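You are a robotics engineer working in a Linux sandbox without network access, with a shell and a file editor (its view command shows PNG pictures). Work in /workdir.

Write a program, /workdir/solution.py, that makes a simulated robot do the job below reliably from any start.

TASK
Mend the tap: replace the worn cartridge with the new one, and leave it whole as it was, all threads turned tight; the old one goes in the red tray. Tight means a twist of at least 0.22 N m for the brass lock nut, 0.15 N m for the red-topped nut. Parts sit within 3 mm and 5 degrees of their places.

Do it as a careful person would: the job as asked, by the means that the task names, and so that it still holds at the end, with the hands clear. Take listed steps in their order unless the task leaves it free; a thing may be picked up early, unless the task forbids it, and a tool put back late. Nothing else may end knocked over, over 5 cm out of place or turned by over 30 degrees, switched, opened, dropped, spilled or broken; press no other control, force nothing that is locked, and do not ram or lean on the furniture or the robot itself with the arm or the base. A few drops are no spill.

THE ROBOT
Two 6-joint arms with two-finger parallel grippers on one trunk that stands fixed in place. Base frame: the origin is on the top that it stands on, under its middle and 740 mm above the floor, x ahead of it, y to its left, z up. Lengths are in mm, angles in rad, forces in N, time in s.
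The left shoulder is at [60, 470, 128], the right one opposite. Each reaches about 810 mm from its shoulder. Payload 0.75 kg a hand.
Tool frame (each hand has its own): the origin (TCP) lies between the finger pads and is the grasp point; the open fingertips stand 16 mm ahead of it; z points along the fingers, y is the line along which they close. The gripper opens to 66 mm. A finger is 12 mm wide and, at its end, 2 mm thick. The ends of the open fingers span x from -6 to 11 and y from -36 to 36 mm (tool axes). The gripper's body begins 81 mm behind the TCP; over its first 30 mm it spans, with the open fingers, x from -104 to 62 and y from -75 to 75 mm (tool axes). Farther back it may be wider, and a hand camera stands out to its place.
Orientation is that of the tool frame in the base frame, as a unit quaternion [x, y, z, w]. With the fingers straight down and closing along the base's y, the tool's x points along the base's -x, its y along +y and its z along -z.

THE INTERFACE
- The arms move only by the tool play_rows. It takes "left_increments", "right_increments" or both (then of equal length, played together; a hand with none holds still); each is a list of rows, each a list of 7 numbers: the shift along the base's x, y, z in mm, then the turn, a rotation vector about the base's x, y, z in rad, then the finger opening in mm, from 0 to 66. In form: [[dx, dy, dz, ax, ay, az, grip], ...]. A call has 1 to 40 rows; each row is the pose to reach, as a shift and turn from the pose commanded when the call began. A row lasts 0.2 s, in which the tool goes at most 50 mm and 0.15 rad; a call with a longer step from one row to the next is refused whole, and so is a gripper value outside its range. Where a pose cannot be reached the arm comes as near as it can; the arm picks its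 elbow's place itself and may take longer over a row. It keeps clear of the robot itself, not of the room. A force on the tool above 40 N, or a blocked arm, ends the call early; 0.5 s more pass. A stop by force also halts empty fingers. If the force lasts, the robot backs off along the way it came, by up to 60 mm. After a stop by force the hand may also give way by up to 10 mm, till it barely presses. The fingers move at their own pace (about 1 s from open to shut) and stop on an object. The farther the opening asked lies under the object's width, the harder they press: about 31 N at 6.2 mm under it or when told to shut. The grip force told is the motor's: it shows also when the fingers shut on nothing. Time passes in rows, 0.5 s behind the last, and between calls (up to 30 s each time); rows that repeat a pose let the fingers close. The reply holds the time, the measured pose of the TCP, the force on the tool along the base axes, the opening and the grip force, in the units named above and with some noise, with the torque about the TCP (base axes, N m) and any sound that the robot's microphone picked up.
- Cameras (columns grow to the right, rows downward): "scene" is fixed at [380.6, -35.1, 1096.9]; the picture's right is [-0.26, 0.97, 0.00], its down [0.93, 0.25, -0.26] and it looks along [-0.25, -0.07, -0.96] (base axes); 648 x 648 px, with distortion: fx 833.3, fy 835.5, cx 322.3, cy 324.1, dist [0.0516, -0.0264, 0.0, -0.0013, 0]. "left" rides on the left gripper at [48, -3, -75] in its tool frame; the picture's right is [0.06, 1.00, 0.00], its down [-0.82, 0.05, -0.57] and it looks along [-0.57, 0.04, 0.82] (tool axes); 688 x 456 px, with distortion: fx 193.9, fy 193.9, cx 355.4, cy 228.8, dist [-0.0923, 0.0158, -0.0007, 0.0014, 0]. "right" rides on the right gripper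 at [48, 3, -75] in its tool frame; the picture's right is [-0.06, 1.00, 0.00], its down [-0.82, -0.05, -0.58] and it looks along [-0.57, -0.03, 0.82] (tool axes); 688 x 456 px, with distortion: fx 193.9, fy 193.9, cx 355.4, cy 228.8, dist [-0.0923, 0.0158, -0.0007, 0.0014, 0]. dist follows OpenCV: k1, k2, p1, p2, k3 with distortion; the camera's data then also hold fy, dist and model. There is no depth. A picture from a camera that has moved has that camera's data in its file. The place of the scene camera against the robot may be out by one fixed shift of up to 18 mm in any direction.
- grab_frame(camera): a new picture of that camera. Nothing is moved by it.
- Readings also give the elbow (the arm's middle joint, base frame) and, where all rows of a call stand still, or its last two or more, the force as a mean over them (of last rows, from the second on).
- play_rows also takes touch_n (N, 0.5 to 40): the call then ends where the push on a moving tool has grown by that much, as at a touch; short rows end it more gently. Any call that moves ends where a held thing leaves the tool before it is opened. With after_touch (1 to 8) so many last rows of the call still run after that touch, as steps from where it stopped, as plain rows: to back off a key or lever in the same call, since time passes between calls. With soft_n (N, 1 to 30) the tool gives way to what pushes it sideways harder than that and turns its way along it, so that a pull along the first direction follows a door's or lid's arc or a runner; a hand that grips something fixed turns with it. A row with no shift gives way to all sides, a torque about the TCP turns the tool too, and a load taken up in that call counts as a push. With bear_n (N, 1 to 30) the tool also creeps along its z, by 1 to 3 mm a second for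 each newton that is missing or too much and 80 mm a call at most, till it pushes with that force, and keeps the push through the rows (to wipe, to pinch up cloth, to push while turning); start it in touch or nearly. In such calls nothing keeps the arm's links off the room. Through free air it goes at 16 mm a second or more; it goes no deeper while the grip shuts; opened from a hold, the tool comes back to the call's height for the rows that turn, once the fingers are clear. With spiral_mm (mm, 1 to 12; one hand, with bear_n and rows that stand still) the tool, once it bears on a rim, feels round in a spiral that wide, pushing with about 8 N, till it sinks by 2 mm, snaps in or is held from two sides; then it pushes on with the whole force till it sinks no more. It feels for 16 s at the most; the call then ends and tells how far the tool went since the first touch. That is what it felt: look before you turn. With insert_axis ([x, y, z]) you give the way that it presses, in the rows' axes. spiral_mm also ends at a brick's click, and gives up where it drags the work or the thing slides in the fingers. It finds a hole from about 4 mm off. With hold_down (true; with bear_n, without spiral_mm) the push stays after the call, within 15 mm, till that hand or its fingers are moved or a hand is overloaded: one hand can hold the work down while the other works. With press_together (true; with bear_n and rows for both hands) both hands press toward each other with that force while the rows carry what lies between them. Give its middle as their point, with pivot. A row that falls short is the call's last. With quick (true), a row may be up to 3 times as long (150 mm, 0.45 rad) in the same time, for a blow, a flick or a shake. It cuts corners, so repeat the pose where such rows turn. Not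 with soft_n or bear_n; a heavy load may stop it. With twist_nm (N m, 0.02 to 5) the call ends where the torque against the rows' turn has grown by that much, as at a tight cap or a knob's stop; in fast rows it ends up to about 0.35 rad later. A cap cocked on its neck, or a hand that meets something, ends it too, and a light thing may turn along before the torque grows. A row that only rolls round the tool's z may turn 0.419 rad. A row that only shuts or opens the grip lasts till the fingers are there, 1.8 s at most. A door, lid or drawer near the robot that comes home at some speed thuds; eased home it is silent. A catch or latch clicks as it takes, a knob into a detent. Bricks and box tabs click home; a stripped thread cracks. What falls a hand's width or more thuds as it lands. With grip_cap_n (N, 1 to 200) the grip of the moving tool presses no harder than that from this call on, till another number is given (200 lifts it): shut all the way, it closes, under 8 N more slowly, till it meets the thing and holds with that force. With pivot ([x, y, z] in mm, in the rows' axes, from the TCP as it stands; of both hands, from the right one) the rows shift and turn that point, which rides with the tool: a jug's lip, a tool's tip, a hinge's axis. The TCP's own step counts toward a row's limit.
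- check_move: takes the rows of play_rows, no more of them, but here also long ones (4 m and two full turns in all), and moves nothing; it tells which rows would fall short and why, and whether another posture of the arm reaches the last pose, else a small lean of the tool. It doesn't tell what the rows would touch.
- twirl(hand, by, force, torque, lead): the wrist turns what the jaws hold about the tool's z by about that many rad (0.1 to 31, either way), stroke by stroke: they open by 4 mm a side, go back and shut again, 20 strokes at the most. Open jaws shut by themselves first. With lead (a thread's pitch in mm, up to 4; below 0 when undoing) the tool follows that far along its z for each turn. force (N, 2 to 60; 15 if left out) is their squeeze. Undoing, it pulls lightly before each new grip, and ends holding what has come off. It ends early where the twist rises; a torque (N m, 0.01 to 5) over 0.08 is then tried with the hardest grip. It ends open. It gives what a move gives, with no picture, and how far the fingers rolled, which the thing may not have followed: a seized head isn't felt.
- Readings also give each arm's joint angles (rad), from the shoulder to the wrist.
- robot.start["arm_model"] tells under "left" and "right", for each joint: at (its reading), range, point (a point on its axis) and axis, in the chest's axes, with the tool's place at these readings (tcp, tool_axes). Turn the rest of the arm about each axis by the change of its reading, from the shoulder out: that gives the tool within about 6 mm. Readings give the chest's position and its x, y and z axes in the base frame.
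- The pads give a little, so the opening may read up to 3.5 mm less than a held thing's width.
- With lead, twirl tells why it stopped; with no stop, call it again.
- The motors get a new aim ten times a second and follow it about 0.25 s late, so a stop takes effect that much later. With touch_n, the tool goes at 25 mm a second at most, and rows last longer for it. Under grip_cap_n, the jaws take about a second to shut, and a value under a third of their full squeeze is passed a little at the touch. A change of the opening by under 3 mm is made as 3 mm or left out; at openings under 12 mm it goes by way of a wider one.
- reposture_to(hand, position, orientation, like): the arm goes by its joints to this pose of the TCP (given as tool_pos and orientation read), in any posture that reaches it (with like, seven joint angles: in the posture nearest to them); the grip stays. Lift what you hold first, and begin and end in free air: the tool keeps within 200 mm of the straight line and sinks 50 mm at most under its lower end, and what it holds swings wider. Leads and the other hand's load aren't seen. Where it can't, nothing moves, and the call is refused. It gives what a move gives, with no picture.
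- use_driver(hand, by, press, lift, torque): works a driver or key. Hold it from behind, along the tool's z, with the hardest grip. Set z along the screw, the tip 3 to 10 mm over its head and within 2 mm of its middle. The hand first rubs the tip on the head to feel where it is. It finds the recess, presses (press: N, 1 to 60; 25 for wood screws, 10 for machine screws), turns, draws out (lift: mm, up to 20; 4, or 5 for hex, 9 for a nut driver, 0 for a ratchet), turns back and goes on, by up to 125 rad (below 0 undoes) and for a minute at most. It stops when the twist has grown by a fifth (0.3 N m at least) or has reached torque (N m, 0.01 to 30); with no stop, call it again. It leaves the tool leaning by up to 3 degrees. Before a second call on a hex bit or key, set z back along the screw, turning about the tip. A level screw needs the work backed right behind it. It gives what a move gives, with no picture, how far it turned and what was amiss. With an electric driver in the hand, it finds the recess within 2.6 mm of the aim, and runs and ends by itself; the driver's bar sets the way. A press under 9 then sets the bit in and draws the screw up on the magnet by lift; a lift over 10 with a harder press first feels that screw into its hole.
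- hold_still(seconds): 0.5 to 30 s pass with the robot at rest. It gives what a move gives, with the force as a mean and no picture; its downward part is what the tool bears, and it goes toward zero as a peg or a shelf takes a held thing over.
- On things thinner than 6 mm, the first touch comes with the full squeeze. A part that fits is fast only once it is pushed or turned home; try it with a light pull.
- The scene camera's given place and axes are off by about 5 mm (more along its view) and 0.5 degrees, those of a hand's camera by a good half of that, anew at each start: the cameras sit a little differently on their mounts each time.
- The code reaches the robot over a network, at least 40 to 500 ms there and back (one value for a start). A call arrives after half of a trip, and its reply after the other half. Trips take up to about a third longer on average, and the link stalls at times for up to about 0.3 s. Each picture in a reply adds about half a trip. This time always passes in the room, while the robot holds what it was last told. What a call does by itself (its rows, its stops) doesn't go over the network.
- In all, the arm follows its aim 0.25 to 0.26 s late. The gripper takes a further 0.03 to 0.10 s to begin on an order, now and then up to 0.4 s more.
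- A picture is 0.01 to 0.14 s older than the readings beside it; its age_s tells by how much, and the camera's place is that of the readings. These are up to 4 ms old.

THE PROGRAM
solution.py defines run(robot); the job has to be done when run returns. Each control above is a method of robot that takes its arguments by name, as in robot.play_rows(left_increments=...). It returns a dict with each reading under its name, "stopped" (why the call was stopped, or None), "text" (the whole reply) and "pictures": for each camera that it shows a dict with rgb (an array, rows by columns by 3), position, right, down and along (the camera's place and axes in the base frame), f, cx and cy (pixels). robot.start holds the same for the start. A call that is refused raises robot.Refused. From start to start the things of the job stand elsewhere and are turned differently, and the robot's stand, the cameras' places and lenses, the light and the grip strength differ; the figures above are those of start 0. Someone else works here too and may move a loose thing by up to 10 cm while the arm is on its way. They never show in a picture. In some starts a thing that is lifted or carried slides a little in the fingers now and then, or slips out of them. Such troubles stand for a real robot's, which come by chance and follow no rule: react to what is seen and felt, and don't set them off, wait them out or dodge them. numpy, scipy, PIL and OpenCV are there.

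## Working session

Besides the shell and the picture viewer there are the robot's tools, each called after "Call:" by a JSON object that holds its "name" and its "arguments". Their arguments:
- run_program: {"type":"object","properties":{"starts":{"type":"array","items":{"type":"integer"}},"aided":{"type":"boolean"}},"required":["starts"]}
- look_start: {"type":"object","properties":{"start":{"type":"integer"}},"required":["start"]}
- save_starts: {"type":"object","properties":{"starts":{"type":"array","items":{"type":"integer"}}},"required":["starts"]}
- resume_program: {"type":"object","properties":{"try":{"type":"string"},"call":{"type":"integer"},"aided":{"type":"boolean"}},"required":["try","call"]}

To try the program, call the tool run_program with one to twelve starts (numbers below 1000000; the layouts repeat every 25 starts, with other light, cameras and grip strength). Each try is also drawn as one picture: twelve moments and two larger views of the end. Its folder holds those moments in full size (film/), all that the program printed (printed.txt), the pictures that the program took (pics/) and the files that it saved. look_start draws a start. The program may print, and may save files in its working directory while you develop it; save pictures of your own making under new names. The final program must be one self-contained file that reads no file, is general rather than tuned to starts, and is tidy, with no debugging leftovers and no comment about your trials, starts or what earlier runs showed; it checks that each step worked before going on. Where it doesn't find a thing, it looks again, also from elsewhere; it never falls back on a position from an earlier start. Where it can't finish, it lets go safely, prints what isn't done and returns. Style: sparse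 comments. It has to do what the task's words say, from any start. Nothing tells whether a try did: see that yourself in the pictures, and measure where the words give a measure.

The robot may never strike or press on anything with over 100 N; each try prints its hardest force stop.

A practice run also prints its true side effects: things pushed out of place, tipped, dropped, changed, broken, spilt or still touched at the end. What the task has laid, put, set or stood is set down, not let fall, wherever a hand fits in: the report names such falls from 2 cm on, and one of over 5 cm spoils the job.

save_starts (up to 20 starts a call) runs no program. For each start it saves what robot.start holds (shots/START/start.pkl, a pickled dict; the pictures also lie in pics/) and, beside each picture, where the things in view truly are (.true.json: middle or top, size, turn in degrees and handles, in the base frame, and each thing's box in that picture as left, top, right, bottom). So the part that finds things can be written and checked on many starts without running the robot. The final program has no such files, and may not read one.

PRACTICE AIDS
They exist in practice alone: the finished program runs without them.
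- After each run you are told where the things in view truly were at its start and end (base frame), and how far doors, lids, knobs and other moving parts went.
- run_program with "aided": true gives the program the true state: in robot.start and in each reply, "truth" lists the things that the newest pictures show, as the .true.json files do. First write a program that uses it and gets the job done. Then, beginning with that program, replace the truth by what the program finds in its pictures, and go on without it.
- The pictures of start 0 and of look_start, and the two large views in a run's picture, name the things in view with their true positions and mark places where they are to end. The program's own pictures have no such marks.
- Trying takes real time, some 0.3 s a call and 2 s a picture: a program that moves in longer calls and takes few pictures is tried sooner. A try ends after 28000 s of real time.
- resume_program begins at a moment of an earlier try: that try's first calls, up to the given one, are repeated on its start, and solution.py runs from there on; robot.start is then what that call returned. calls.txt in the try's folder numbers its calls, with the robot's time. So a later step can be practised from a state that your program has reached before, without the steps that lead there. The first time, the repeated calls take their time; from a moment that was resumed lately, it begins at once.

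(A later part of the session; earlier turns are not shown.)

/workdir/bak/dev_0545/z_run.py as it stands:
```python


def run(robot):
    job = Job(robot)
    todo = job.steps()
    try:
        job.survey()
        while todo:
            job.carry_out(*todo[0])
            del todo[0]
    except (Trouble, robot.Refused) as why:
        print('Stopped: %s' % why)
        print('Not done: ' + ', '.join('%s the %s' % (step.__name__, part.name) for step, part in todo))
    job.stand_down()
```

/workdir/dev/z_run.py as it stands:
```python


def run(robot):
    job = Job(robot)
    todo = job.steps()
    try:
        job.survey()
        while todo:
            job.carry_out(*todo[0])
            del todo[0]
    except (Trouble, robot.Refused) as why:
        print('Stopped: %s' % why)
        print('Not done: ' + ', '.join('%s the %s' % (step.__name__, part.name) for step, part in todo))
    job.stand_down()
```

```bash
cd /workdir && ls dev && wc -l dev/p*.py dev/z_run.py && cat dev/p7_job.py
```

```text
e1.py
e10.py
e11.py
e12.py
e13.py
e14.py
e15.py
e16.py
e17.py
e18.py
e2.py
e20.py
e21.py
e22.py
e23.py
e3.py
e4.py
e5.py
e6.py
e7.py
e8.py
e9.py
p0_const.py
p1_kin.py
p2_cam.py
p3_edges.py
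p3b_shapes.py
p3c_search.py
p4_arm.py
p5_parts.py
p6_bench.py
p7_job.py
x_common.py
x_harness.py
z_run.py
   35 dev/p0_const.py
   73 dev/p1_kin.py
   62 dev/p2_cam.py
   69 dev/p3_edges.py
  110 dev/p3b_shapes.py
   62 dev/p3c_search.py
  254 dev/p4_arm.py
  114 dev/p5_parts.py
  290 dev/p6_bench.py
  410 dev/p7_job.py
   14 dev/z_run.py
 1493 total


class Job(Bench):
    """The handling of the parts. A held part's pose is kept in the frame of the hand at yaw 0."""

    def grip(self, arm, part, tilt=0.0):
        arm.fingers(0)
        part.lean, part.swing = tilt, part.turn - arm.yaw()
        by_ends = part.rest.tilt == np.pi / 2 and abs(np.sin(part.swing)) > 0.7
        if abs(arm.opening - (part.shape.height - 1 if by_ends else part.width)) > 2.6:
            raise Mishap('the fingers did not close on the %s' % part.name)
        arm.holds, arm.gap = part, arm.opening
        foot, R = part.rest.pose(rz(-arm.yaw()) @ (part.at - arm.place()) * [1, 0, 1], part.swing)
        part.held = ry(-tilt) @ foot, ry(-tilt) @ R

    def see_in_hand(self, arm, view, part):
        """Measures how the part sits between the fingers; False if it isn't seen there."""
        pose, (e, E) = view.pose, arm.eye()
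        view.pose = down(0) @ e, down(0) @ E
        spread, best = [3, 1, 2, 2e-3, 2e-3, 0.05 if part.period else 1e-3], 0.45
        foot, R = part.held
        for shift in [(0, 0, 0)] + [(x, 0, z) for z in (-5, 0, -10) for x in (0, 5, -5)]:
            p, Q, share = fit_shape(view, part.shape, foot + shift, R, spread, (6, 4, 2.5, 1.5))
            if share > best:
                best, part.held = share, (p, Q)
            if best > 0.6:
                break
        view.pose = pose
        return best > 0.45

    def holding_at(self, part, spot, yaw):
        """The tool's place that has the held part resting on spot."""
        (foot, R), turned = part.held, rz(yaw) @ ry(part.lean)
        return spot - np.r_[turned[:2] @ (foot + part.rest.along * R[:, 2]), (part.body() @ turned[2]).min()]

    def grip_yaws(self, part):
        """The yaws at which the fingers close across a lying part or on its ends, or between the handle's knobs; None for any."""
        if part.rest.period == 2 * np.pi:
            return part.turn + np.pi / 2 * np.arange(-6, 7, 1 if part in (self.red, self.dome, self.lock) else 2)
        return part.turn + part.period * (np.arange(-6, 6) + 0.5) if part.period else None

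    def turns_over(self, part, yaw, tilt):
        return tilt == LEAN and (part.rest.tilt == np.pi or part.rest.tilt > 0 and abs(wrap(yaw - part.turn)) < 0.1)

    def grasp(self, arm, part):
        """The place, yaw and tilt of the hand for taking a part from the table.

        The hand leans to turn a toppled part over, or where it has no room to come straight down.
        """
        part.turn = wrap(part.turn)
        options, p = self.grip_yaws(part), part.at + part.hang * UP
        gap = self.yaws(arm, p, part.opening, options, part)[1].max() if part.rest is part.upright else -np.inf
        if gap < 0:
            options = arm.ahead() + np.arange(-11, 12) / 4 if options is None else options
            score, yaw, tilt = max(
                (min(self.leeway(arm, part, part.at, yaw, tilt), 9) + 8 * self.turns_over(part, yaw, tilt)
                 - abs(yaw - arm.ahead()) - 2 * abs(tilt), yaw, tilt) for yaw in options for tilt in np.arange(-2, 3) * LEAN / 2)
            if score > max(gap, -25):
                return part.at + part.rest.height * UP - down(yaw, tilt) @ PIVOT, yaw, tilt
            if part.rest is not part.upright:
                raise Trouble('the hand cannot get at the %s' % part.name)
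        wish = arm.ahead() + (part.turn - part.home_turn if part in (self.handle, self.dome) else 0)
        return p, self.best_yaw(arm, p, part.opening, wish, self.grip_yaws(part), part), 0.0

    def pick(self, arm, part):
        """Takes a part from the table; False if a close look shows that it lies otherwise than thought."""
        p, yaw, tilt = expected = self.grasp(arm, part)
        if tilt:
            high, back = self.way_in(arm, p, yaw, tilt)
            self.travel(arm, high, yaw, part.opening)
            arm.move(high, down(yaw, tilt))
            arm.move(back, down(yaw, tilt), 120)
        else:
            self.travel(arm, np.r_[p[:2], 122], yaw, part.opening)
        view = [arm.look()]
        if not (self.see(view, part, part.at, 20) or self.see(view, part, part.at, 150)):
            raise Mishap('the %s is not where it was' % part.name)
        p, yaw, tilt = self.grasp(arm, part) if arm.ceiling(part.at) > 130 else (part.at, 0, np.inf)
        if np.linalg.norm((p - expected[0])[:2]) > 12 or tilt != expected[2] or tilt and abs(yaw - expected[1]) > 0.35:
            if expected[2]:
                self.rise(arm)
            return False
        arm.move(np.r_[p[:2], max(part.at[2] + part.rest.top + 24, p[2] + 16)], down(yaw, tilt), tol=1.2)
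        if not arm.lower(p, down(yaw, tilt), 7 if part.rest.tilt else 18):
            if not part.rest.tilt or arm.place()[2] - p[2] > 9 + part.width / 5:
                raise Mishap('the fingers met something over the %s' % part.name)
            arm.slack()
        self.grip(arm, part, tilt)
        if self.turns_over(part, yaw, tilt):
            part.lean, part.swing = part.rest.stroke, 0.0
            part.rest = part.toppled[0] if part.rest.tilt == np.pi else part.upright
        if not part.ready():
            self.rise(arm)
        return True

    def take_off(self, arm, part):
        """Takes a part off the tap and lifts it clear."""
        z = part.at[2] + part.hang
        self.travel(arm, min(z + 25, 192) * UP, self.best_yaw(arm, z * UP, part.opening), part.opening)
        if not self.see_on_tap(arm.look(), part, part.at[2]):
            raise Mishap('the %s was not seen on the tap' % part.name)
        if part.held is None:
            part.axis = np.r_[np.clip(part.at[:2], -2.5, 2.5), 0]
        part.at = part.axis + (z - part.hang) * UP
        yaw = self.best_yaw(arm, z * UP, part.opening, options=self.grip_yaws(part))
        arm.move(part.axis + arm.place()[2] * UP, down(yaw), tol=1.2)
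        if not arm.lower(part.axis + z * UP, down(yaw), 9):
            raise Mishap('the fingers met something over the %s' % part.name)
        self.grip(arm, part)
        if part.thread:
            self.unscrew(arm, part)
        elif not self.comes_loose(arm, part):
            raise Mishap('the %s did not come loose' % part.name)
        arm.move(part.axis + (part.clear + part.hang + 12) * UP, down(arm.yaw()), 60, free=False)
        part.on_tap, part.at = False, None

    def comes_loose(self, arm, part):
        start, R = arm.tool()
        for rise in (8,) if part.thread else (8, 16):
            arm.play(arm.line(start + rise * UP, R, 25))
            risen = arm.place()[2] - start[2]
            if risen > rise - 3.5 or risen > rise / 2 and arm.force[2] > -8:
                return True
        return False

    def regrip(self, arm, part, yaw):
        """Lets go of a nut on its thread and takes it again at another yaw."""
        arm.release(part.opening - 2)
        arm.roll(yaw - arm.yaw(), free=True)
        arm.settle(part.axis + (part.seat + part.hang + 0.5) * UP, down(yaw), 1.3)
        self.grip(arm, part)

    def unscrew(self, arm, part):
        low, high = self.arc(arm, arm.place(), part.opening)
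        turned = 0.0
        for _ in range(80):
            before = arm.yaw()
            arm.roll(max(high - before, 0.05))
            turned += arm.yaw() - before
            if turned > part.thread.run + 2:
                hang = arm.place()[2] - part.seat - part.thread.rise
                if self.comes_loose(arm, part):
                    part.held = -hang * UP, np.eye(3)
                    return
            if turned > 2.5 * part.thread.run:
                break
            self.regrip(arm, part, low)
        raise Trouble('the %s does not come off its thread' % part.name)

    def screw_on(self, arm, part):
        """Runs a nut down in long strokes, then draws it tight in short steps.

        The twist is the wrist's torque less that of free running. A hand that strays has begun to slip round the nut.
        """
        thread = part.thread
        low, high = self.arc(arm, arm.place(), part.opening)
        turned, idle, twists, strayed = 0.0, [0.15], [0.0, 0.0], False
        arm.bear(arm.q, 4)
        for _ in range(150):
            if strayed or arm.yaw() - low < 0.1:
                self.regrip(arm, part, high)
                arm.bear(arm.q, 3)
            before = arm.yaw()
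            if turned < thread.run - 1.2 and twists[-1] < 0.12:
                arm.roll(-min(before - low, thread.run - 1 - turned), twist_nm=0.25)
            else:
                step = np.clip((thread.aim + 0.04 - twists[-1]) / thread.stiffness, 0.04, 0.2)
                arm.send([arm.aim + np.r_[0, 0, 0, 0, 0, SIDE[arm.hand] * step]], rest=1)
            turned += before - arm.yaw()
            twists.append(arm.torque[2] - np.median(idle))
            if twists[-1] < 0.08:
                idle.append(arm.torque[2])
            strayed = np.linalg.norm((arm.place() - part.axis)[:2]) > 3.2
            second, first = sorted(twists)[-2:]
            tight = (first + second) / 2 > thread.tight + 0.04
            if second >= thread.aim or tight and strayed or turned > 1.6 * thread.run or sum(np.array(twists) > thread.tight) > 8:
                break
        arm.release(part.opening)
        log('   tight', part.name, 'turned %.2f idle %.2f' % (turned, np.median(idle)), np.round(twists[-9:], 2))
        if not tight or turned < 0.7 * thread.run:
            raise Mishap('the %s did not run down and come tight' % part.name)

    def press_home(self, arm, part):
        """Pushes the dome down with the fingertips until it snaps in."""
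        top = part.seat + part.shape.height + 19
        arm.move(part.axis + (top + 7) * UP, speed=60)
        arm.fingers(31)
        p, R = part.axis + (top + 7) * UP, down(arm.yaw())
        arm.settle(p, R, 1.0)
        arm.lower(p - 16 * UP, R, 4, False)
        q, snapped = arm.q, False
        for force in (14, 19, 23, 27, 31):
            arm.bear(q, force)
            snapped = 'snap' in arm.reply['text'] or 'click' in arm.reply['text']
            if snapped or arm.reply['stopped']:
                break
        arm.slack()
        return snapped

    def put_on(self, arm, part):
        """Brings the held part down into its place on the tap."""
        rest = part.seat + (part.thread.rise if part.thread else 0)
        wish = part.home_turn - heading(part.held[1]) if part in (self.handle, self.dome) else arm.ahead()
        options = wish + part.period * np.arange(-4, 5) if part.period else None
        yaw = self.best_yaw(arm, (part.seat + part.hang) * UP, part.opening, wish, options)
        clear = max(part.entry + 24, part.clear + 12)
        self.travel(arm, self.holding_at(part, part.axis + clear * UP, yaw), yaw)
        for offset in ((0, 0), (0, 0), (2, 0), (-2, 0), (0, 2), (0, -2), (3, 3), (-3, -3), (3, -3), (-3, 3)):
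            if not self.see_in_hand(arm, arm.look(), part):
                raise Mishap('the %s does not sit well in the fingers' % part.name)
            if part.period:
                yaw += wrap(part.home_turn - heading(part.held[1]) - yaw, part.period)
            p, R = self.holding_at(part, part.axis + np.r_[offset, 0], yaw), down(yaw)
            arm.settle(np.r_[p[:2], arm.place()[2]], R, 2)
            stages = [(part.entry + 20, 14, True), (part.entry + 2, 4.5, True),
                      (max(part.entry - 7, rest + 3), 4.5, False), (rest + 3, 10, False), (rest - 6, 4, False)]
            all(arm.lower(p + z * UP, R, step, steer) for z, step, steer in stages)
            if arm.place()[2] - p[2] < rest + 3:
                part.on_tap, part.at = True, part.seat * UP
                return
            arm.move(np.r_[p[:2], max(p[2] + part.entry, arm.place()[2]) + 14], R, 40)
        raise Trouble('the %s does not go into its place' % part.name)

    def set_down(self, arm, part, spot, yaw):
        """Lowers the held part from just over a spot until it rests, lets go and checks it."""
        p, R = self.holding_at(part, spot, yaw), down(yaw, part.lean)
        if arm.lower(p - 14 * UP, R, 4):
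            raise Mishap('the %s met no support' % part.name)
        if arm.place()[2] - p[2] > 13:
            self.bare[np.linalg.norm(self.cells - spot, axis=2) < 40] = False
            raise Mishap('the %s came down on something' % part.name)
        arm.slack()
        part.at = spot + arm.place() - p
        part.turn = yaw + (heading(part.held[1]) if part.ready() else part.swing)
        arm.release(part.opening)
        if part.lean:
            self.rise(arm)
        else:
            arm.move(np.r_[arm.place()[:2], 122], R, 120)
        if not self.see([arm.look()], part, part.at, 20):
            raise Mishap('the %s is not where it was set down' % part.name)

    def set_aside(self, arm, part, arms):
        """Stands the held part on a patch of table that the hand's last picture shows to be bare."""
        for _ in range(5):
            spot = self.free_spot(part, arms)
            yaw = self.landing(arm, part, spot)[1]
            patch = np.linalg.norm(self.cells - spot, axis=2) < 29
            if arm.view.shows('table', self.cells[patch]).mean() < 0.93:
                self.see_in_hand(arm, self.look_from(arm, spot + rz(yaw) @ [35, 0, 175], yaw), part)
            if arm.view.shows('table', self.cells[patch]).mean() >= 0.93:
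                self.approach(arm, self.holding_at(part, spot + 16 * UP, yaw), yaw, part.lean)
                return self.set_down(arm, part, spot, yaw)
            self.bare[patch] = False
            if part is not self.new and not self.new.on_tap:
                self.see([arm.view], self.new, spot, 200)
        raise Trouble('no room on the table for the %s' % part.name)

    def fetch(self, part, arms):
        """Has one of these arms take the part and returns it; else brings the part within their reach."""
        if part.at is None:
            self.search(lambda views: self.see(views, part), part.name)
        order = sorted(self.arms, key=lambda arm: (arm not in arms, arm is not self.main))
        able = [arm for arm in order if arm.ceiling(part.at) > (195 if part.on_tap else 140)]
        if not able:
            raise Trouble('the %s is out of reach' % part.name)
        arm = able[0]
        if part.on_tap:
            self.take_off(arm, part)
        elif not self.pick(arm, part):
            return None
        if arm in arms and part.ready():
            return arm
        self.set_aside(arm, part, [arm, arms[0]] if part.ready() else [arm])
        return None

    def strip(self, part):
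        if part.on_tap or part.rest is not part.upright:
            arm = self.fetch(part, [self.main])
            if arm:
                self.set_aside(arm, part, [arm])
        return part.rest is part.upright

    def gate(self, arm, part):
        """A place beside the tray, and a yaw, from which the held part can go in just over the rim."""
        end, columns = self.tray + (40 + part.hanging()) * UP, self.columns(arm)
        wish, best = self.best_yaw(arm, self.tray + part.hang * UP, part.opening), (np.inf,)
        for out in ring(1, 0, 16)[1]:
            start = end + 120 * out
            facing = wrap(np.arctan2(-out[1], -out[0]) - wish)
            yaw = wish + np.clip(facing - np.clip(facing, -1.2, 1.2), -0.8, 0.8)
            gap = min(clearance(p, yaw, part.width, columns, part) for p in np.linspace(start, end, 7))
            cost = np.linalg.norm(start - arm.place()) + 30 * max(13 - gap, 0) + 150 * max(abs(facing) - 1.2, 0)
            if cost < best[0] and arm.ceiling(start) > 150 and arm.can_take(start, down(yaw)):
                best = cost, start, yaw, wish
        return best[1:] or (end, wish, wish)

    def in_tray(self, part):
        return part.at is not None and np.linalg.norm((part.at - self.tray)[:2]) < 58

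    def scrap(self, part):
        if self.in_tray(part):
            return True
        if not any(arm.ceiling(self.tray) > 130 for arm in self.arms):
            raise Trouble('the tray is out of reach')
        arm = self.fetch(part, [arm for arm in self.arms if arm.ceiling(self.tray) > 130])
        if not arm:
            return False
        for _ in range(3):
            expected = self.tray
            gate, facing, yaw = self.gate(arm, part)
            self.travel(arm, np.r_[gate[:2], min(150, arm.ceiling(gate))], facing)
            self.see_in_hand(arm, arm.look(), part)
            if not self.see_tray([arm.view]):
                self.search(self.see_tray, 'red tray')
            if arm.ceiling(self.tray) < 100:
                self.set_aside(arm, part, self.arms)
                return False
            if np.linalg.norm(self.tray - expected) < 25:
                break
        self.travel(arm, gate, facing)
        arm.move(self.holding_at(part, self.tray + 40 * UP, yaw), down(yaw), 120)
        arm.move(self.holding_at(part, self.tray + 16 * UP, yaw), down(yaw), 120)
        self.set_down(arm, part, self.tray, yaw)
        if not arm.view.shows('red', ring(30, 0, 24)[0] + part.at).mean() > 0.4:
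            self.search(self.see_tray, 'red tray')
        return self.in_tray(part)

    def fit(self, part):
        arms = [arm for arm in self.arms if arm is self.main or part is self.new and arm.ceiling(np.zeros(3)) > 195]
        arm = self.fetch(part, arms)
        if not arm:
            return False
        self.put_on(arm, part)
        if part.thread:
            self.screw_on(arm, part)
        else:
            arm.release(part.opening)
        if part is self.dome and not any(self.press_home(arm, part) for _ in range(2)):
            print('the dome cover was pressed down, but no snap was heard')
        arm.move(np.r_[arm.place()[:2], 192], speed=100)
        if not self.see_on_tap(arm.look(), part, part.seat + 4) or part.at[2] > part.seat + 2.4:
            raise Mishap('the %s does not sit in its place' % part.name)
        return True

    def save_caught(self, arm, part):
        """Sets down a cartridge that the fingers have caught again by its neck or stem."""
        arm.slack()
        arm.fingers(0)
        if arm.opening < 4:
            return False
        arm.holds, arm.gap = part, arm.opening
        part.held = -np.interp(arm.opening, [7, 13, 21, 30], [82, 60, 50, 43]) * UP, np.eye(3)
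        part.on_tap, part.at, part.rest, part.lean = False, None, part.upright, 0.0
        self.rise(arm)
        self.set_aside(arm, part, [arm])
        return True

    def recover(self, part, why):
        """Lets go after a mishap and finds the part again."""
        arm = self.busy
        if isinstance(why, Slipped) and part in (self.worn, self.new) and self.save_caught(arm, part):
            return
        if arm.holds and not part.on_tap:
            self.rise(arm)
            arm.look()
            return self.set_aside(arm, part, [arm])
        arm.release(part.opening)
        self.rise(arm)
        near = arm.place() * [1, 1, 0]
        part.on_tap, part.at, part.rest = False, None, part.upright
        views = [self.look_from(arm, 195 * UP, arm.ahead(), 66)] if arm.ceiling(0 * UP) > 195 else []
        if views and self.see_on_tap(views[0], part, part.seat + 8):
            return
        if not self.see(views + [self.look_from(arm, near + 200 * UP, arm.ahead(), 66)], part):
            self.search(lambda views: self.see(views, part), part.name)

    def carry_out(self, step, part):
        mishap = None
        for _ in range(16):
            try:
                if mishap:
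                    self.recover(part, mishap)
                    mishap = None
                if step(part):
                    return
            except Mishap as why:
                print(why)
                mishap = why
        raise Trouble('the %s could not be handled' % part.name)

    def steps(self):
        cover = [self.red, self.handle, self.dome, self.lock]
        return ([(self.strip, part) for part in cover] + [(self.scrap, self.worn)]
                + [(self.fit, part) for part in [self.new] + cover[::-1]])

    def stand_down(self):
        """Leaves the hand that worked last empty and clear of the tap."""
        arm = self.busy
        try:
            if arm and arm.holds and not arm.holds.on_tap:
                self.rise(arm)
                self.set_aside(arm, arm.holds, [arm])
            elif arm:
                arm.release(66)
                self.rise(arm)
            if arm:
                self.park(arm)
        except (Trouble, self.robot.Refused) as why:
            print('The hand could not be put away: %s' % why)
```

```bash
cd /workdir && cat dev/p5_parts.py dev/p6_bench.py
```

```text
class Thread:
    """run: the turn from the first bite to the seat; stiffness: N m a rad once seated; tight and aim: twists."""

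    def __init__(self, run, rise, stiffness, tight, aim):
        self.run, self.rise, self.stiffness, self.tight, self.aim = run, rise, stiffness, tight, aim


class Rest:
    """A way for a part to rest, with its top leaning by tilt towards x.

    The origin is on the ground under the point of the axis where a leaning hand grips it.
    stroke is the tilt at which that hand ends when it turns the part towards upright.
    """

    def __init__(self, part, tilt, marks=None, ground='ground', stroke=-0.82):
        self.tilt, self.stroke = tilt, stroke
        level = tilt in (0, np.pi)
        self.period = part.period if level else 2 * np.pi
        self.R = ry(tilt) @ rz(0 if level else (part.period or 0) / 2)
        self.along = min(19, part.hang - 10, part.shape.height - 12 if tilt == np.pi else 99)
        body = part.shape.elements[:, :3] @ self.R.T - self.along * self.R[:, 2]
        self.height, self.top = -body[:, 2].min(), np.ptp(body[:, 2])
        self.foot = self.height * UP - self.along * self.R[:, 2]
        self.radius = np.linalg.norm(body[:, :2], axis=1).max()
        out = ring(1, 0, 12)[1]
        rim = body[(body @ out.T).argmax(0)] * [1, 1, 0] + 9 * out
        self.marks = [(colour, P @ self.R.T + self.foot) for colour, P in marks or part.marks] + [(ground, rim)]

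    def pose(self, at, turn):
        return at + rz(turn) @ self.foot, rz(turn) @ self.R


class Part:
    """A part of the tap, and where it was last seen or left.

    seat is the height of its foot on the tap and entry that at which it begins to engage;
    hang is the TCP's height over its foot in a grip, and width the fingers' gap on it.
    While it is held, a hand tilted by lean sets it down in its rest, with its top pointing swing from the hand's yaw.
    """

    def __init__(self, name, shape, marks, seat, entry, hang, width, thread=None, period=None):
        self.name, self.shape, self.marks = name, shape, marks
        self.seat, self.entry, self.hang, self.width, self.thread, self.period = seat, entry, hang, width, thread, period
        self.opening = min(width + 16, 66)
        self.clear = STEM_TOP if seat + shape.height != STEM_TOP else entry
        self.upright = self.rest = Rest(self, 0)
        self.toppled = [Rest(self, np.pi / 2), Rest(self, np.pi)]
        self.radius = self.upright.radius
        self.at, self.turn = seat * UP, 0.0
        self.axis, self.home_turn = np.zeros(3), 0.0
        self.on_tap = True
        self.held, self.lean, self.swing = None, 0.0, 0.0

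    def body(self):
        """Points of the held part, in the frame of the upright hand at yaw 0."""
        return self.shape.elements[:, :3] @ self.held[1].T + self.held[0]

    def hanging(self):
        return -self.body()[:, 2].min()

    def ready(self):
        """Whether it is held as the tap needs it."""
        return self.rest is self.upright and not self.lean

    def column(self):
        return [*self.at[:2], self.rest.radius, self.at[2] + self.rest.top]


def tap_parts():
    """The red nut, handle, dome, lock nut, worn cartridge and new cartridge."""
    def band(radius, z):
        return ring(radius, z, 12)[0]

    stem = ('brass', np.array([[0, 0, z] for z in (42, 46, 56, 68, 80.0)]))
    cartridge = Shape([(0, 0), (15.75, 0), (15.9, 29.5), (10.65, 29.51), (10.65, 38.5), (6.65, 38.51), (6.65, 48.7),
                       (3.78, 48.71), (3.78, 88), (0, 88)])
    cross = Shape([(4.35, 8), (4.35, 0), (10.8, 0), (16.4, 6), (17.6, 23.2), (14.2, 28), (4.35, 28), (4.35, 20)], (1, 2, 4, 5, 6),
                  (17, [(4, 17.5), (4.001, 21.5), (5.8, 25.2), (5.8, 27.9), (4, 28.8), (0, 29.1)]))
    cap = Shape([(4, 8), (4, 0), (12, 0), (12, 12.9), (8, 15.5), (0, 16.5)], (1, 3))
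    bell = Shape([(12.2, 37.5), (12.3, 37.5), (24.5, 32), (25.5, 0), (28, 0), (28.2, 18), (26.5, 36.7), (23.3, 39.2),
                  (12.25, 41.8), (12.25, 37.5)], (1, 3, 6, 8))
    sleeve = Shape([(11.9, 26), (12, 26), (20.5, 26), (20.5, 0), (23.5, 0), (23.5, 28.9), (11.95, 28.9), (11.95, 26)], (1, 3, 5, 6))
    red = Part('red-topped nut', cap, [('red', band(8, 14.5))], 152, STEM_TOP, 21.8, 23.5, Thread(18.9, 2.4, 0.74, 0.15, 0.22))
    handle = Part('cross handle', cross, [('other', band(10, 28)), ('brass', ring(25, 18, 4)[0])],
                  124, STEM_TOP, 27.5, 33.1, period=np.pi / 2)
    dome = Part('dome cover', bell, [('brass', np.vstack([band(23, 38), band(24, 8)])), ('other', band(25, 36))], 79, 111, 29.4, 55.2)
    lock = Part('lock nut', sleeve, [('brass', band(20, 29))], 81, 93, 28, 46.5, Thread(19.1, 4.4, 2.6, 0.22, 0.36))
    worn = Part('worn cartridge', cartridge, [('brass', band(11, 20)), stem], 76, 92, 39, 30.5)
    new = Part('new cartridge', cartridge, [('blue', band(11, 15)), stem], 76, 92, 39, 30.5)

    red.upright = red.rest = Rest(red, 0, ground='pale')
    red.toppled = [Rest(red, np.pi / 2, [('brass', band(7, 6)), ('red', np.array([[-4, y, 15] for y in (-5, 0, 5)]))]),
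                   Rest(red, np.pi, [('brass', band(8, 1))])]
    handle.toppled = [Rest(handle, 0.82, stroke=LEAN - 0.82), Rest(handle, np.pi, stroke=-0.96)]
    worn.toppled, new.toppled = worn.toppled[:1], new.toppled[:1]
    return red, handle, dome, lock, worn, new


def clearance(p, yaw, opening, columns, load=None, tilt=0.0):
    """The least gap between the hand at p and upright columns (x, y, radius, top)."""
    half = opening / 2
    slabs = [[-12, 12, half + 12, -20], [-15, 15, half + 23, -2], [-18, 18, half + 35, 18], [-24, 24, 76, 40], [-65, -40, 12, 65],
             [-32, 32, 76, 72], [0, 115, 27, 81], [-32, 32, 76, 110], [-32, 32, 45, 150], [-32, 32, 45, 200]]
    if load:
        low, high = load.body().min(0), load.body().max(0)
        slabs.append([low[0], high[0], high[1], low[2]])
    back, front, side, level = np.array(slabs, float).T[:, :, None]
    c, s = np.cos(tilt), np.sin(tilt)
    back, front, bottom = c * back + s * level, c * front + s * level, c * level - np.maximum(s * back, s * front)
    x, y = ((columns[:, :2] - p[:2]) @ rz(yaw)[:2, :2]).T
    beside = np.hypot(np.maximum(0, np.maximum(back - x, x - front)), np.maximum(0, abs(y) - side)) - columns[:, 2]
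    return np.maximum(beside, p[2] + bottom - columns[:, 3]).min()


class Bench:
    """What is known of the table top, and how the hands get about on it."""

    def __init__(self, robot):
        self.robot = robot
        self.arms = [Arm(robot, hand) for hand in SIDE]
        self.main, self.busy = self.arms[0], None
        self.parts = tap_parts()
        self.red, self.handle, self.dome, self.lock, self.worn, self.new = self.parts
        self.new.on_tap, self.new.at = False, None
        self.tray = None
        self.cells = lattice(np.zeros(3), 480, CELL)
        self.bare = np.zeros(self.cells.shape[:2], bool)

    def columns(self, arm, but=None):
        """Everything that stands on the table, as (x, y, radius, top)."""
        robot = [(0, 0, 50, 45), (0, 0, 42, 110)] + [(-0.27 * rise, 0, 20, 160 + rise) for rise in range(0, 300, 50)]
        robot += [(*shoulder(hand)[:2], *size) for hand in SIDE for size in ((115, 25), (80, 230))]
        out = [[*np.mean([a.from_base((x, y, 0))[:2] for a in self.arms], 0), radius, top] for x, y, radius, top in robot]
        out += [[0, 0, 22, 92], [0, 76, 14, 6], [0, -76, 14, 6]] + [[x, 0, 12, 62] for x in range(30, 120, 17)]
        out += [[x, y, 36, 14] for x, y, _ in corners(22, 37, 0)]
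        out += [part.column() for part in self.parts if part.at is not None and part is not but and part is not arm.holds]
        out += [] if self.tray is None else [[*(self.tray + p)[:2], 17, 30] for p in ring(76, 0, 20)[0]]
        return np.array(out, float)

    def yaws(self, arm, p, opening, options=None, but=None):
        """Yaws for the hand at p and its clearance at each, -inf out of reach; things right under it don't count."""
        columns = self.columns(arm, but)
        columns = columns[np.linalg.norm(columns[:, :2] - p[:2], axis=1) > 35]
        options = arm.ahead() + np.arange(-21, 22) / 10 if options is None else np.asarray(options)
        able = [abs(yaw - arm.ahead()) < 2.15 and arm.can_take(p, down(yaw)) for yaw in options]
        return options, np.where(able, [clearance(p, yaw, opening, columns) for yaw in options], -np.inf)

    def best_yaw(self, arm, p, opening, wish=None, options=None, but=None):
        options, gaps = self.yaws(arm, p, opening, options, but)
        if gaps.max() == -np.inf:
            raise Trouble('a place is out of reach of the %s arm' % arm.hand)
        return options[np.argmax(np.minimum(gaps, 22) - 5 * abs(options - (arm.ahead() if wish is None else wish)))]

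    def way_in(self, arm, p, yaw, tilt):
        """The places, high up and a step back, by which a leaning hand comes to p."""
        back = p - 70 * down(yaw, tilt)[:, 2]
        return np.r_[back[:2], min(190, arm.ceiling(back))], back

    def leeway(self, arm, part, spot, yaw, tilt):
        """The clearance of a hand that leans to grip the part at spot, and of its way in; -inf out of reach."""
        p = spot + part.rest.height * UP - down(yaw, tilt) @ PIVOT
        high, back = self.way_in(arm, p, yaw, tilt)
        poses = (p, tilt), (back, tilt), (high, tilt), (high, tilt / 2), (high, 0)
        if high[2] < 125 or abs(yaw - arm.ahead()) > 3 or not all(arm.can_take(q, down(yaw, t)) for q, t in poses):
            return -np.inf
        columns = self.columns(arm, part)
        return min(clearance(q, yaw, part.opening, columns[columns[:, 3] > spot[2] + 2], tilt=t) for q, t in poses)

    def landing(self, arm, part, spot):
        """The clearance and the best yaw for setting the held part down at spot; a toppled one must be fit to be turned there."""
        if part.ready():
            p = spot + part.hang * UP
            gap = self.yaws(arm, p, part.opening, but=part)[1].max()
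            return gap, self.best_yaw(arm, p, part.opening) if gap > 0 else None
        found = []
        for yaw in arm.ahead() + np.arange(-11, 12) / 4:
            gap = self.leeway(arm, part, spot, yaw, part.lean)
            for slip in (-0.2, 0.2) if part.rest.tilt and gap > 0 else ():
                gap = min(gap, self.leeway(arm, part, spot, arm.ahead() + wrap(yaw + part.swing + slip - arm.ahead()), LEAN))
            found.append((gap, yaw))
        return max(found, key=lambda f: min(f[0], 25) - 3 * abs(f[1] - arm.ahead()))

    def arc(self, arm, p, opening):
        """The range of yaw through which the hand can turn at p."""
        options, gaps = self.yaws(arm, p, opening)
        for room in (18, 14, 10, 7):
            runs, _ = ndi.label(gaps >= min(room, gaps.max() - 10))
            free = options[runs == np.bincount(runs)[1:].argmax() + 1]
            if np.ptp(free) > 1.45:
                break
        middle = np.clip(arm.ahead(), min(free[0] + 1.6, free.mean()), max(free[-1] - 1.6, free.mean()))
        return max(free[0], middle - 1.6), min(free[-1], middle + 1.6)

    def travel(self, arm, p, yaw, grip=None):
        """Up, across by a clear way and down to p."""
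        if self.busy not in (None, arm):
            self.park(self.busy)
        self.busy = arm
        start, first, columns = arm.place(), arm.yaw(), self.columns(arm)
        low = max(start[2], p[2], 102 + (arm.holds.hanging() if arm.holds else 20))
        home = arm.from_base(shoulder(arm.hand)) - (start + p) / 2
        detours = [0 * UP, rz(arm.ahead()) @ [90, 0, 0], home * [90, 90, 0] / np.linalg.norm(home)]
        best = -np.inf, None
        for detour in detours:
            for level in np.arange(low, max(low + 1, 250), 15):
                way = [start, (start + p) / 2 + detour, p] if detour.any() else [start, p]
                way = np.array([[*w[:2], min(level, arm.ceiling(w))] for w in way])
                along = np.linspace(0, len(way) - 1, 25)
                path = np.array([np.interp(along, range(len(way)), c) for c in way.T]).T
                gap = min(clearance(w, a, 66, columns, arm.holds) for w, a in zip(path, np.linspace(first, yaw, 25)))
                if min(gap, 9) > best[0] + 0.5:
                    best = min(gap, 9), way
        way = best[1]
        if way[0][2] > start[2] + 2:
            arm.move(way[0], down(first))
        for w, a in zip(way[1:], np.linspace(first, yaw, len(way))[1:]):
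            arm.move(w, down(a), grip=grip)
        if way[-1][2] > p[2] + 2:
            arm.move(p, down(yaw))

    def approach(self, arm, p, yaw, tilt, grip=None):
        """Brings the hand to p; a leaning one comes in along its own axis."""
        if not tilt:
            return self.travel(arm, p, yaw, grip)
        high, back = self.way_in(arm, p, yaw, tilt)
        self.travel(arm, high, yaw, grip)
        for place in high, back, p:
            arm.move(place, down(yaw, tilt), 120)

    def rise(self, arm):
        """Draws the hand back and up, and sets it upright."""
        p, R = arm.tool()
        if R[2, 2] > -0.97 and p[2] < 70:
            arm.move(p - 70 * R[:, 2], speed=100)
            p = arm.place()
        high = np.r_[p[:2], max(p[2], min(195, arm.ceiling(p)))]
        arm.move(high, speed=100)
        if R[2, 2] > -0.97:
            arm.move(high, down(arm.yaw()))

    def park(self, arm):
        self.busy = None
        self.travel(arm, arm.from_base(shoulder(arm.hand) + [240, 30 * SIDE[arm.hand], 130]), arm.ahead())
        self.busy = None

    def look_from(self, arm, p, yaw, grip=None):
        p = arm.within_reach(p)
        self.travel(arm, p, self.best_yaw(arm, p, 66, yaw), grip)
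        return arm.look()

    def find_tap(self):
        """A rough place and turn of the tap in the base frame, with the arms out of the way."""
        for arm in self.arms:
            arm.move(shoulder(arm.hand) + [240, 30 * SIDE[arm.hand], 170], down(0))
        middle = np.array([100.0, 0, 0])
        found = spot_tap(View(self.robot.grab_frame(camera='scene')['pictures']['scene']), middle, 400, [RED_MARK])
        for arm, x, y in [(arm, x, y) for arm in self.arms for x, y in ((150, 60), (150, 200), (280, 120))]:
            if not found:
                arm.move([x, -y * SIDE[arm.hand], 290], down(0))
                found = spot_tap(arm.look(), middle, 400)
                arm.move(shoulder(arm.hand) + [240, 30 * SIDE[arm.hand], 170], down(0))
        if not found:
            raise Trouble('the tap was not found')
        return found

    def calibrate(self, arm):
        """Measures the arm against the tap from several sides; returns the pictures."""
        side, views = SIDE[arm.hand], []

        def vantage(forward, outward, z, yaw):
            p = rz(arm.ahead()) @ [forward, -side * outward, z]
            return self.look_from(arm, p, arm.ahead() + side * yaw, 66)

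        for pose in ((40, 60, 270, 0), (40, 30, 250, 0.5), (80, 110, 260, 0), (20, 0, 240, 0)):
            view = vantage(*pose)
            found = spot_tap(view, np.zeros(3), 140)
            if found:
                arm.expect(arm.to_base(found[0]) * [1, 1, 0], wrap(arm.cal[3] + found[1]))
                arm.sight_fingers(view)
                if arm.sight_tap(view):
                    views.append(view)
                    break
        else:
            raise Trouble('the %s hand did not find the tap' % arm.hand)
        poses = [(-10, 180, 230, 0.2), (130, 160, 220, 0), (70, 0, 230, 0), (0, 0, 212, 1.4), (0, 0, 202, -0.9)]
        for pose in poses if arm.ceiling(np.zeros(3)) > 210 else poses[:-1]:
            views.append(vantage(*pose))
            arm.sight_fingers(views[-1])
            arm.sight_tap(views[-1])
        if len(arm.sightings) < len(views) + 2 * 3:
            raise Trouble('the %s hand saw too little of the tap' % arm.hand)
        for view in views:
            view.pose = arm.camera(view.q)
        return views

    def survey(self):
        place, turn = self.find_tap()
        for arm in self.arms:
            arm.expect(place, turn)
        views = [view for arm in sorted(self.arms, key=lambda arm: arm.ceiling(np.zeros(3))) for view in self.calibrate(arm)]
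        for view in views:
            self.bare |= view.shows('table', self.cells)
        turns = [self.handle.turn for view in views[-3:] if self.see_on_tap(view, self.handle, self.handle.seat)]
        self.handle.home_turn = np.median(turns or [0.0])
        self.see_tray(views)
        self.see(views, self.new)
        if self.tray is None:
            self.search(self.see_tray, 'red tray')
        self.main = max(self.arms, key=lambda arm: (
            min(arm.ceiling(np.zeros(3)), 250), np.linalg.norm(arm.from_base(shoulder(arm.hand)) - self.tray)))

    def see_tray(self, views):
        found = [widest(ndi.binary_fill_holes(view.shows('red', self.cells + 15 * UP)), self.cells) for view in views]
        found = [(middle, radius) for middle, radius in found if 45 < radius < 110]
        if found:
            self.tray = max(found, key=lambda f: -abs(f[1] - 75))[0] + 4 * UP
        return bool(found)

    def grounded(self, P):
        """These places, at the height of the table, the plate or the tray's floor."""
        on_plate = (abs(P[..., :2]) < PLATE[:2]).all(-1)
        in_tray = self.tray is not None and np.linalg.norm((P - self.tray)[..., :2], axis=-1) < 72
        return P * [1, 1, 0] + np.where(on_plate, PLATE[2], 4.0 * in_tray)[..., None] * UP

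    def hidden(self, part, p, eye):
        """Whether the tap or another part stands at p or between p and the eye."""
        columns = np.array([[0, 0, 22, 92]] + [other.column() for other in self.parts if other is not part and other.at is not None])
        ray = np.linspace(p, eye, 40)[:, None]
        return ((np.linalg.norm(ray[..., :2] - columns[:, :2], axis=2) < columns[:, 2]) & (ray[..., 2] < columns[:, 3])).any()

    def sightings(self, view, part, rest, places):
        """Where the part may lie in this way, as (score, place, turn)."""
        spread = [4, 4, 0.3, 1e-3, 1e-3, 0.15 if rest.period else 1e-3]
        shifts = lattice(0 * UP, part.radius / 2, 1.2).reshape(-1, 3)
        for near, _, _ in guesses(view, rest.marks, places, rest.period):
            if self.hidden(part, near + rest.height * UP, view.pose[0]):
                continue
            tries = [(*align(view, part.shape, *rest.pose(near, turn), shifts), turn) for turn in turns_in(rest.period)]
            for _, shift, turn in sorted(tries, key=lambda t: -t[0])[:3]:
                p, R, share = fit_shape(view, part.shape, *rest.pose(self.grounded(near + shift), turn), spread, (5, 3, 2, 1.5))
                turn = heading(R @ rest.R.T)
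                at = p - rz(turn) @ rest.foot
                yield share * likeness(view, rest.marks, at[None], rz(turn))[0] ** 0.5, at, turn

    def see(self, views, part, middle=np.zeros(3), half=450):
        """Looks for a part on the table round middle, and notes where it is and how it rests; a near tie goes to what was known."""
        places, best = self.grounded(lattice(middle, half, 1.5 if half < 50 else 4)), (0.42,)
        for view, rest in product(views, [part.upright] + part.toppled):
            for score, at, turn in self.sightings(view, part, rest, places):
                swing = wrap(turn - part.turn, rest.period) if rest.period else 0
                score *= 1.06 if rest is part.rest and abs(swing) < 0.8 else 1
                if score > best[0]:
                    best = score, at, rest, part.turn + swing
        log('   see', part.name, '%.2f' % best[0], *([best[1].round(1), 'tilt %.2f turn %.2f' % (best[2].tilt, best[3])] if best[1:] else []))
        if best[1:]:
            (part.at, part.rest, part.turn), part.on_tap = best[1:], False
        return bool(best[1:])

    def see_on_tap(self, view, part, highest):
        """Looks for a part on the tap's axis, from its seat up to this height, and notes where it is."""
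        spread = [1.2, 1.2, 2, 1e-3, 1e-3, 0.1 if part.period else 1e-3]
        fits = [fit_shape(view, part.shape, part.axis + z * UP, rz(turn), spread)
                for z in np.arange(part.seat, max(highest, part.seat) + 1, 4) for turn in turns_in(part.period)]
        likes = [likeness(view, part.marks, p[None], R)[0] for p, R, _ in fits]
        like, (p, R, share) = max(zip(likes, fits), key=lambda f: f[1][2] * min(f[0], 0.7) ** 0.5 * (1 - 0.015 * abs(f[1][0][2] - part.seat)))
        log('   on tap', part.name, p.round(1), 'yaw %.2f share %.2f like %.2f' % (heading(R), share, like))
        if share * like ** 0.5 < 0.39:
            return False
        part.at, part.rest, part.turn, part.on_tap = p, part.upright, heading(R), True
        return True

    def search(self, spot, name):
        """Looks round with both hands until spot finds the thing in a picture."""
        for arm in sorted(self.arms, key=lambda arm: arm is not self.busy):
            side = SIDE[arm.hand]
            for x, y, yaw in ((170, 170, 0), (60, 190, 0.4), (260, 60, 0), (250, 280, 0), (-20, 260, 0), (200, 0, 1.2)):
                p = arm.from_base([x, -side * y, 220])
                if spot([self.look_from(arm, p, arm.ahead() + side * yaw, None if arm.holds else 66)]):
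                    return
            if arm.holds:
                break
        raise Trouble('the %s was not found' % name)

    def free_spot(self, part, arms):
        """Bare table near the tap that all these arms reach, with room for the hand.

        The strip that both arms reach is spared for passing parts from one to the other.
        """
        room = ndi.distance_transform_edt(self.bare)[::2, ::2].ravel() * CELL
        cells = self.cells[::2, ::2].reshape(-1, 3)
        columns = self.columns(arms[0], part)
        gap = (np.linalg.norm(cells[:, None, :2] - columns[:, :2], axis=2) - columns[:, 2]).min(1)
        far = {arm: np.linalg.norm((cells - arm.from_base(shoulder(arm.hand)))[:, :2], axis=1) for arm in self.arms}
        cost = np.linalg.norm(cells, axis=1) + 4 * np.maximum(70 - room, 0) + 4 * np.maximum(70 - gap, 0)
        cost += 2 * sum(np.clip(610 - far[arm], 0, 60) for arm in self.arms if arm not in arms)
        reached = np.all([(far[arm] > 220) & (far[arm] < 545) for arm in arms], 0)
        for margin in (18, 8):
            fit = np.flatnonzero(reached & (np.minimum(room + 6, gap) > part.radius + margin))
            for k in fit[np.argsort(cost[fit])][:150]:
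                if all(self.landing(arm, part, cells[k])[0] > margin for arm in arms):
                    return cells[k]
        raise Trouble('no room on the table for the %s' % part.name)
```

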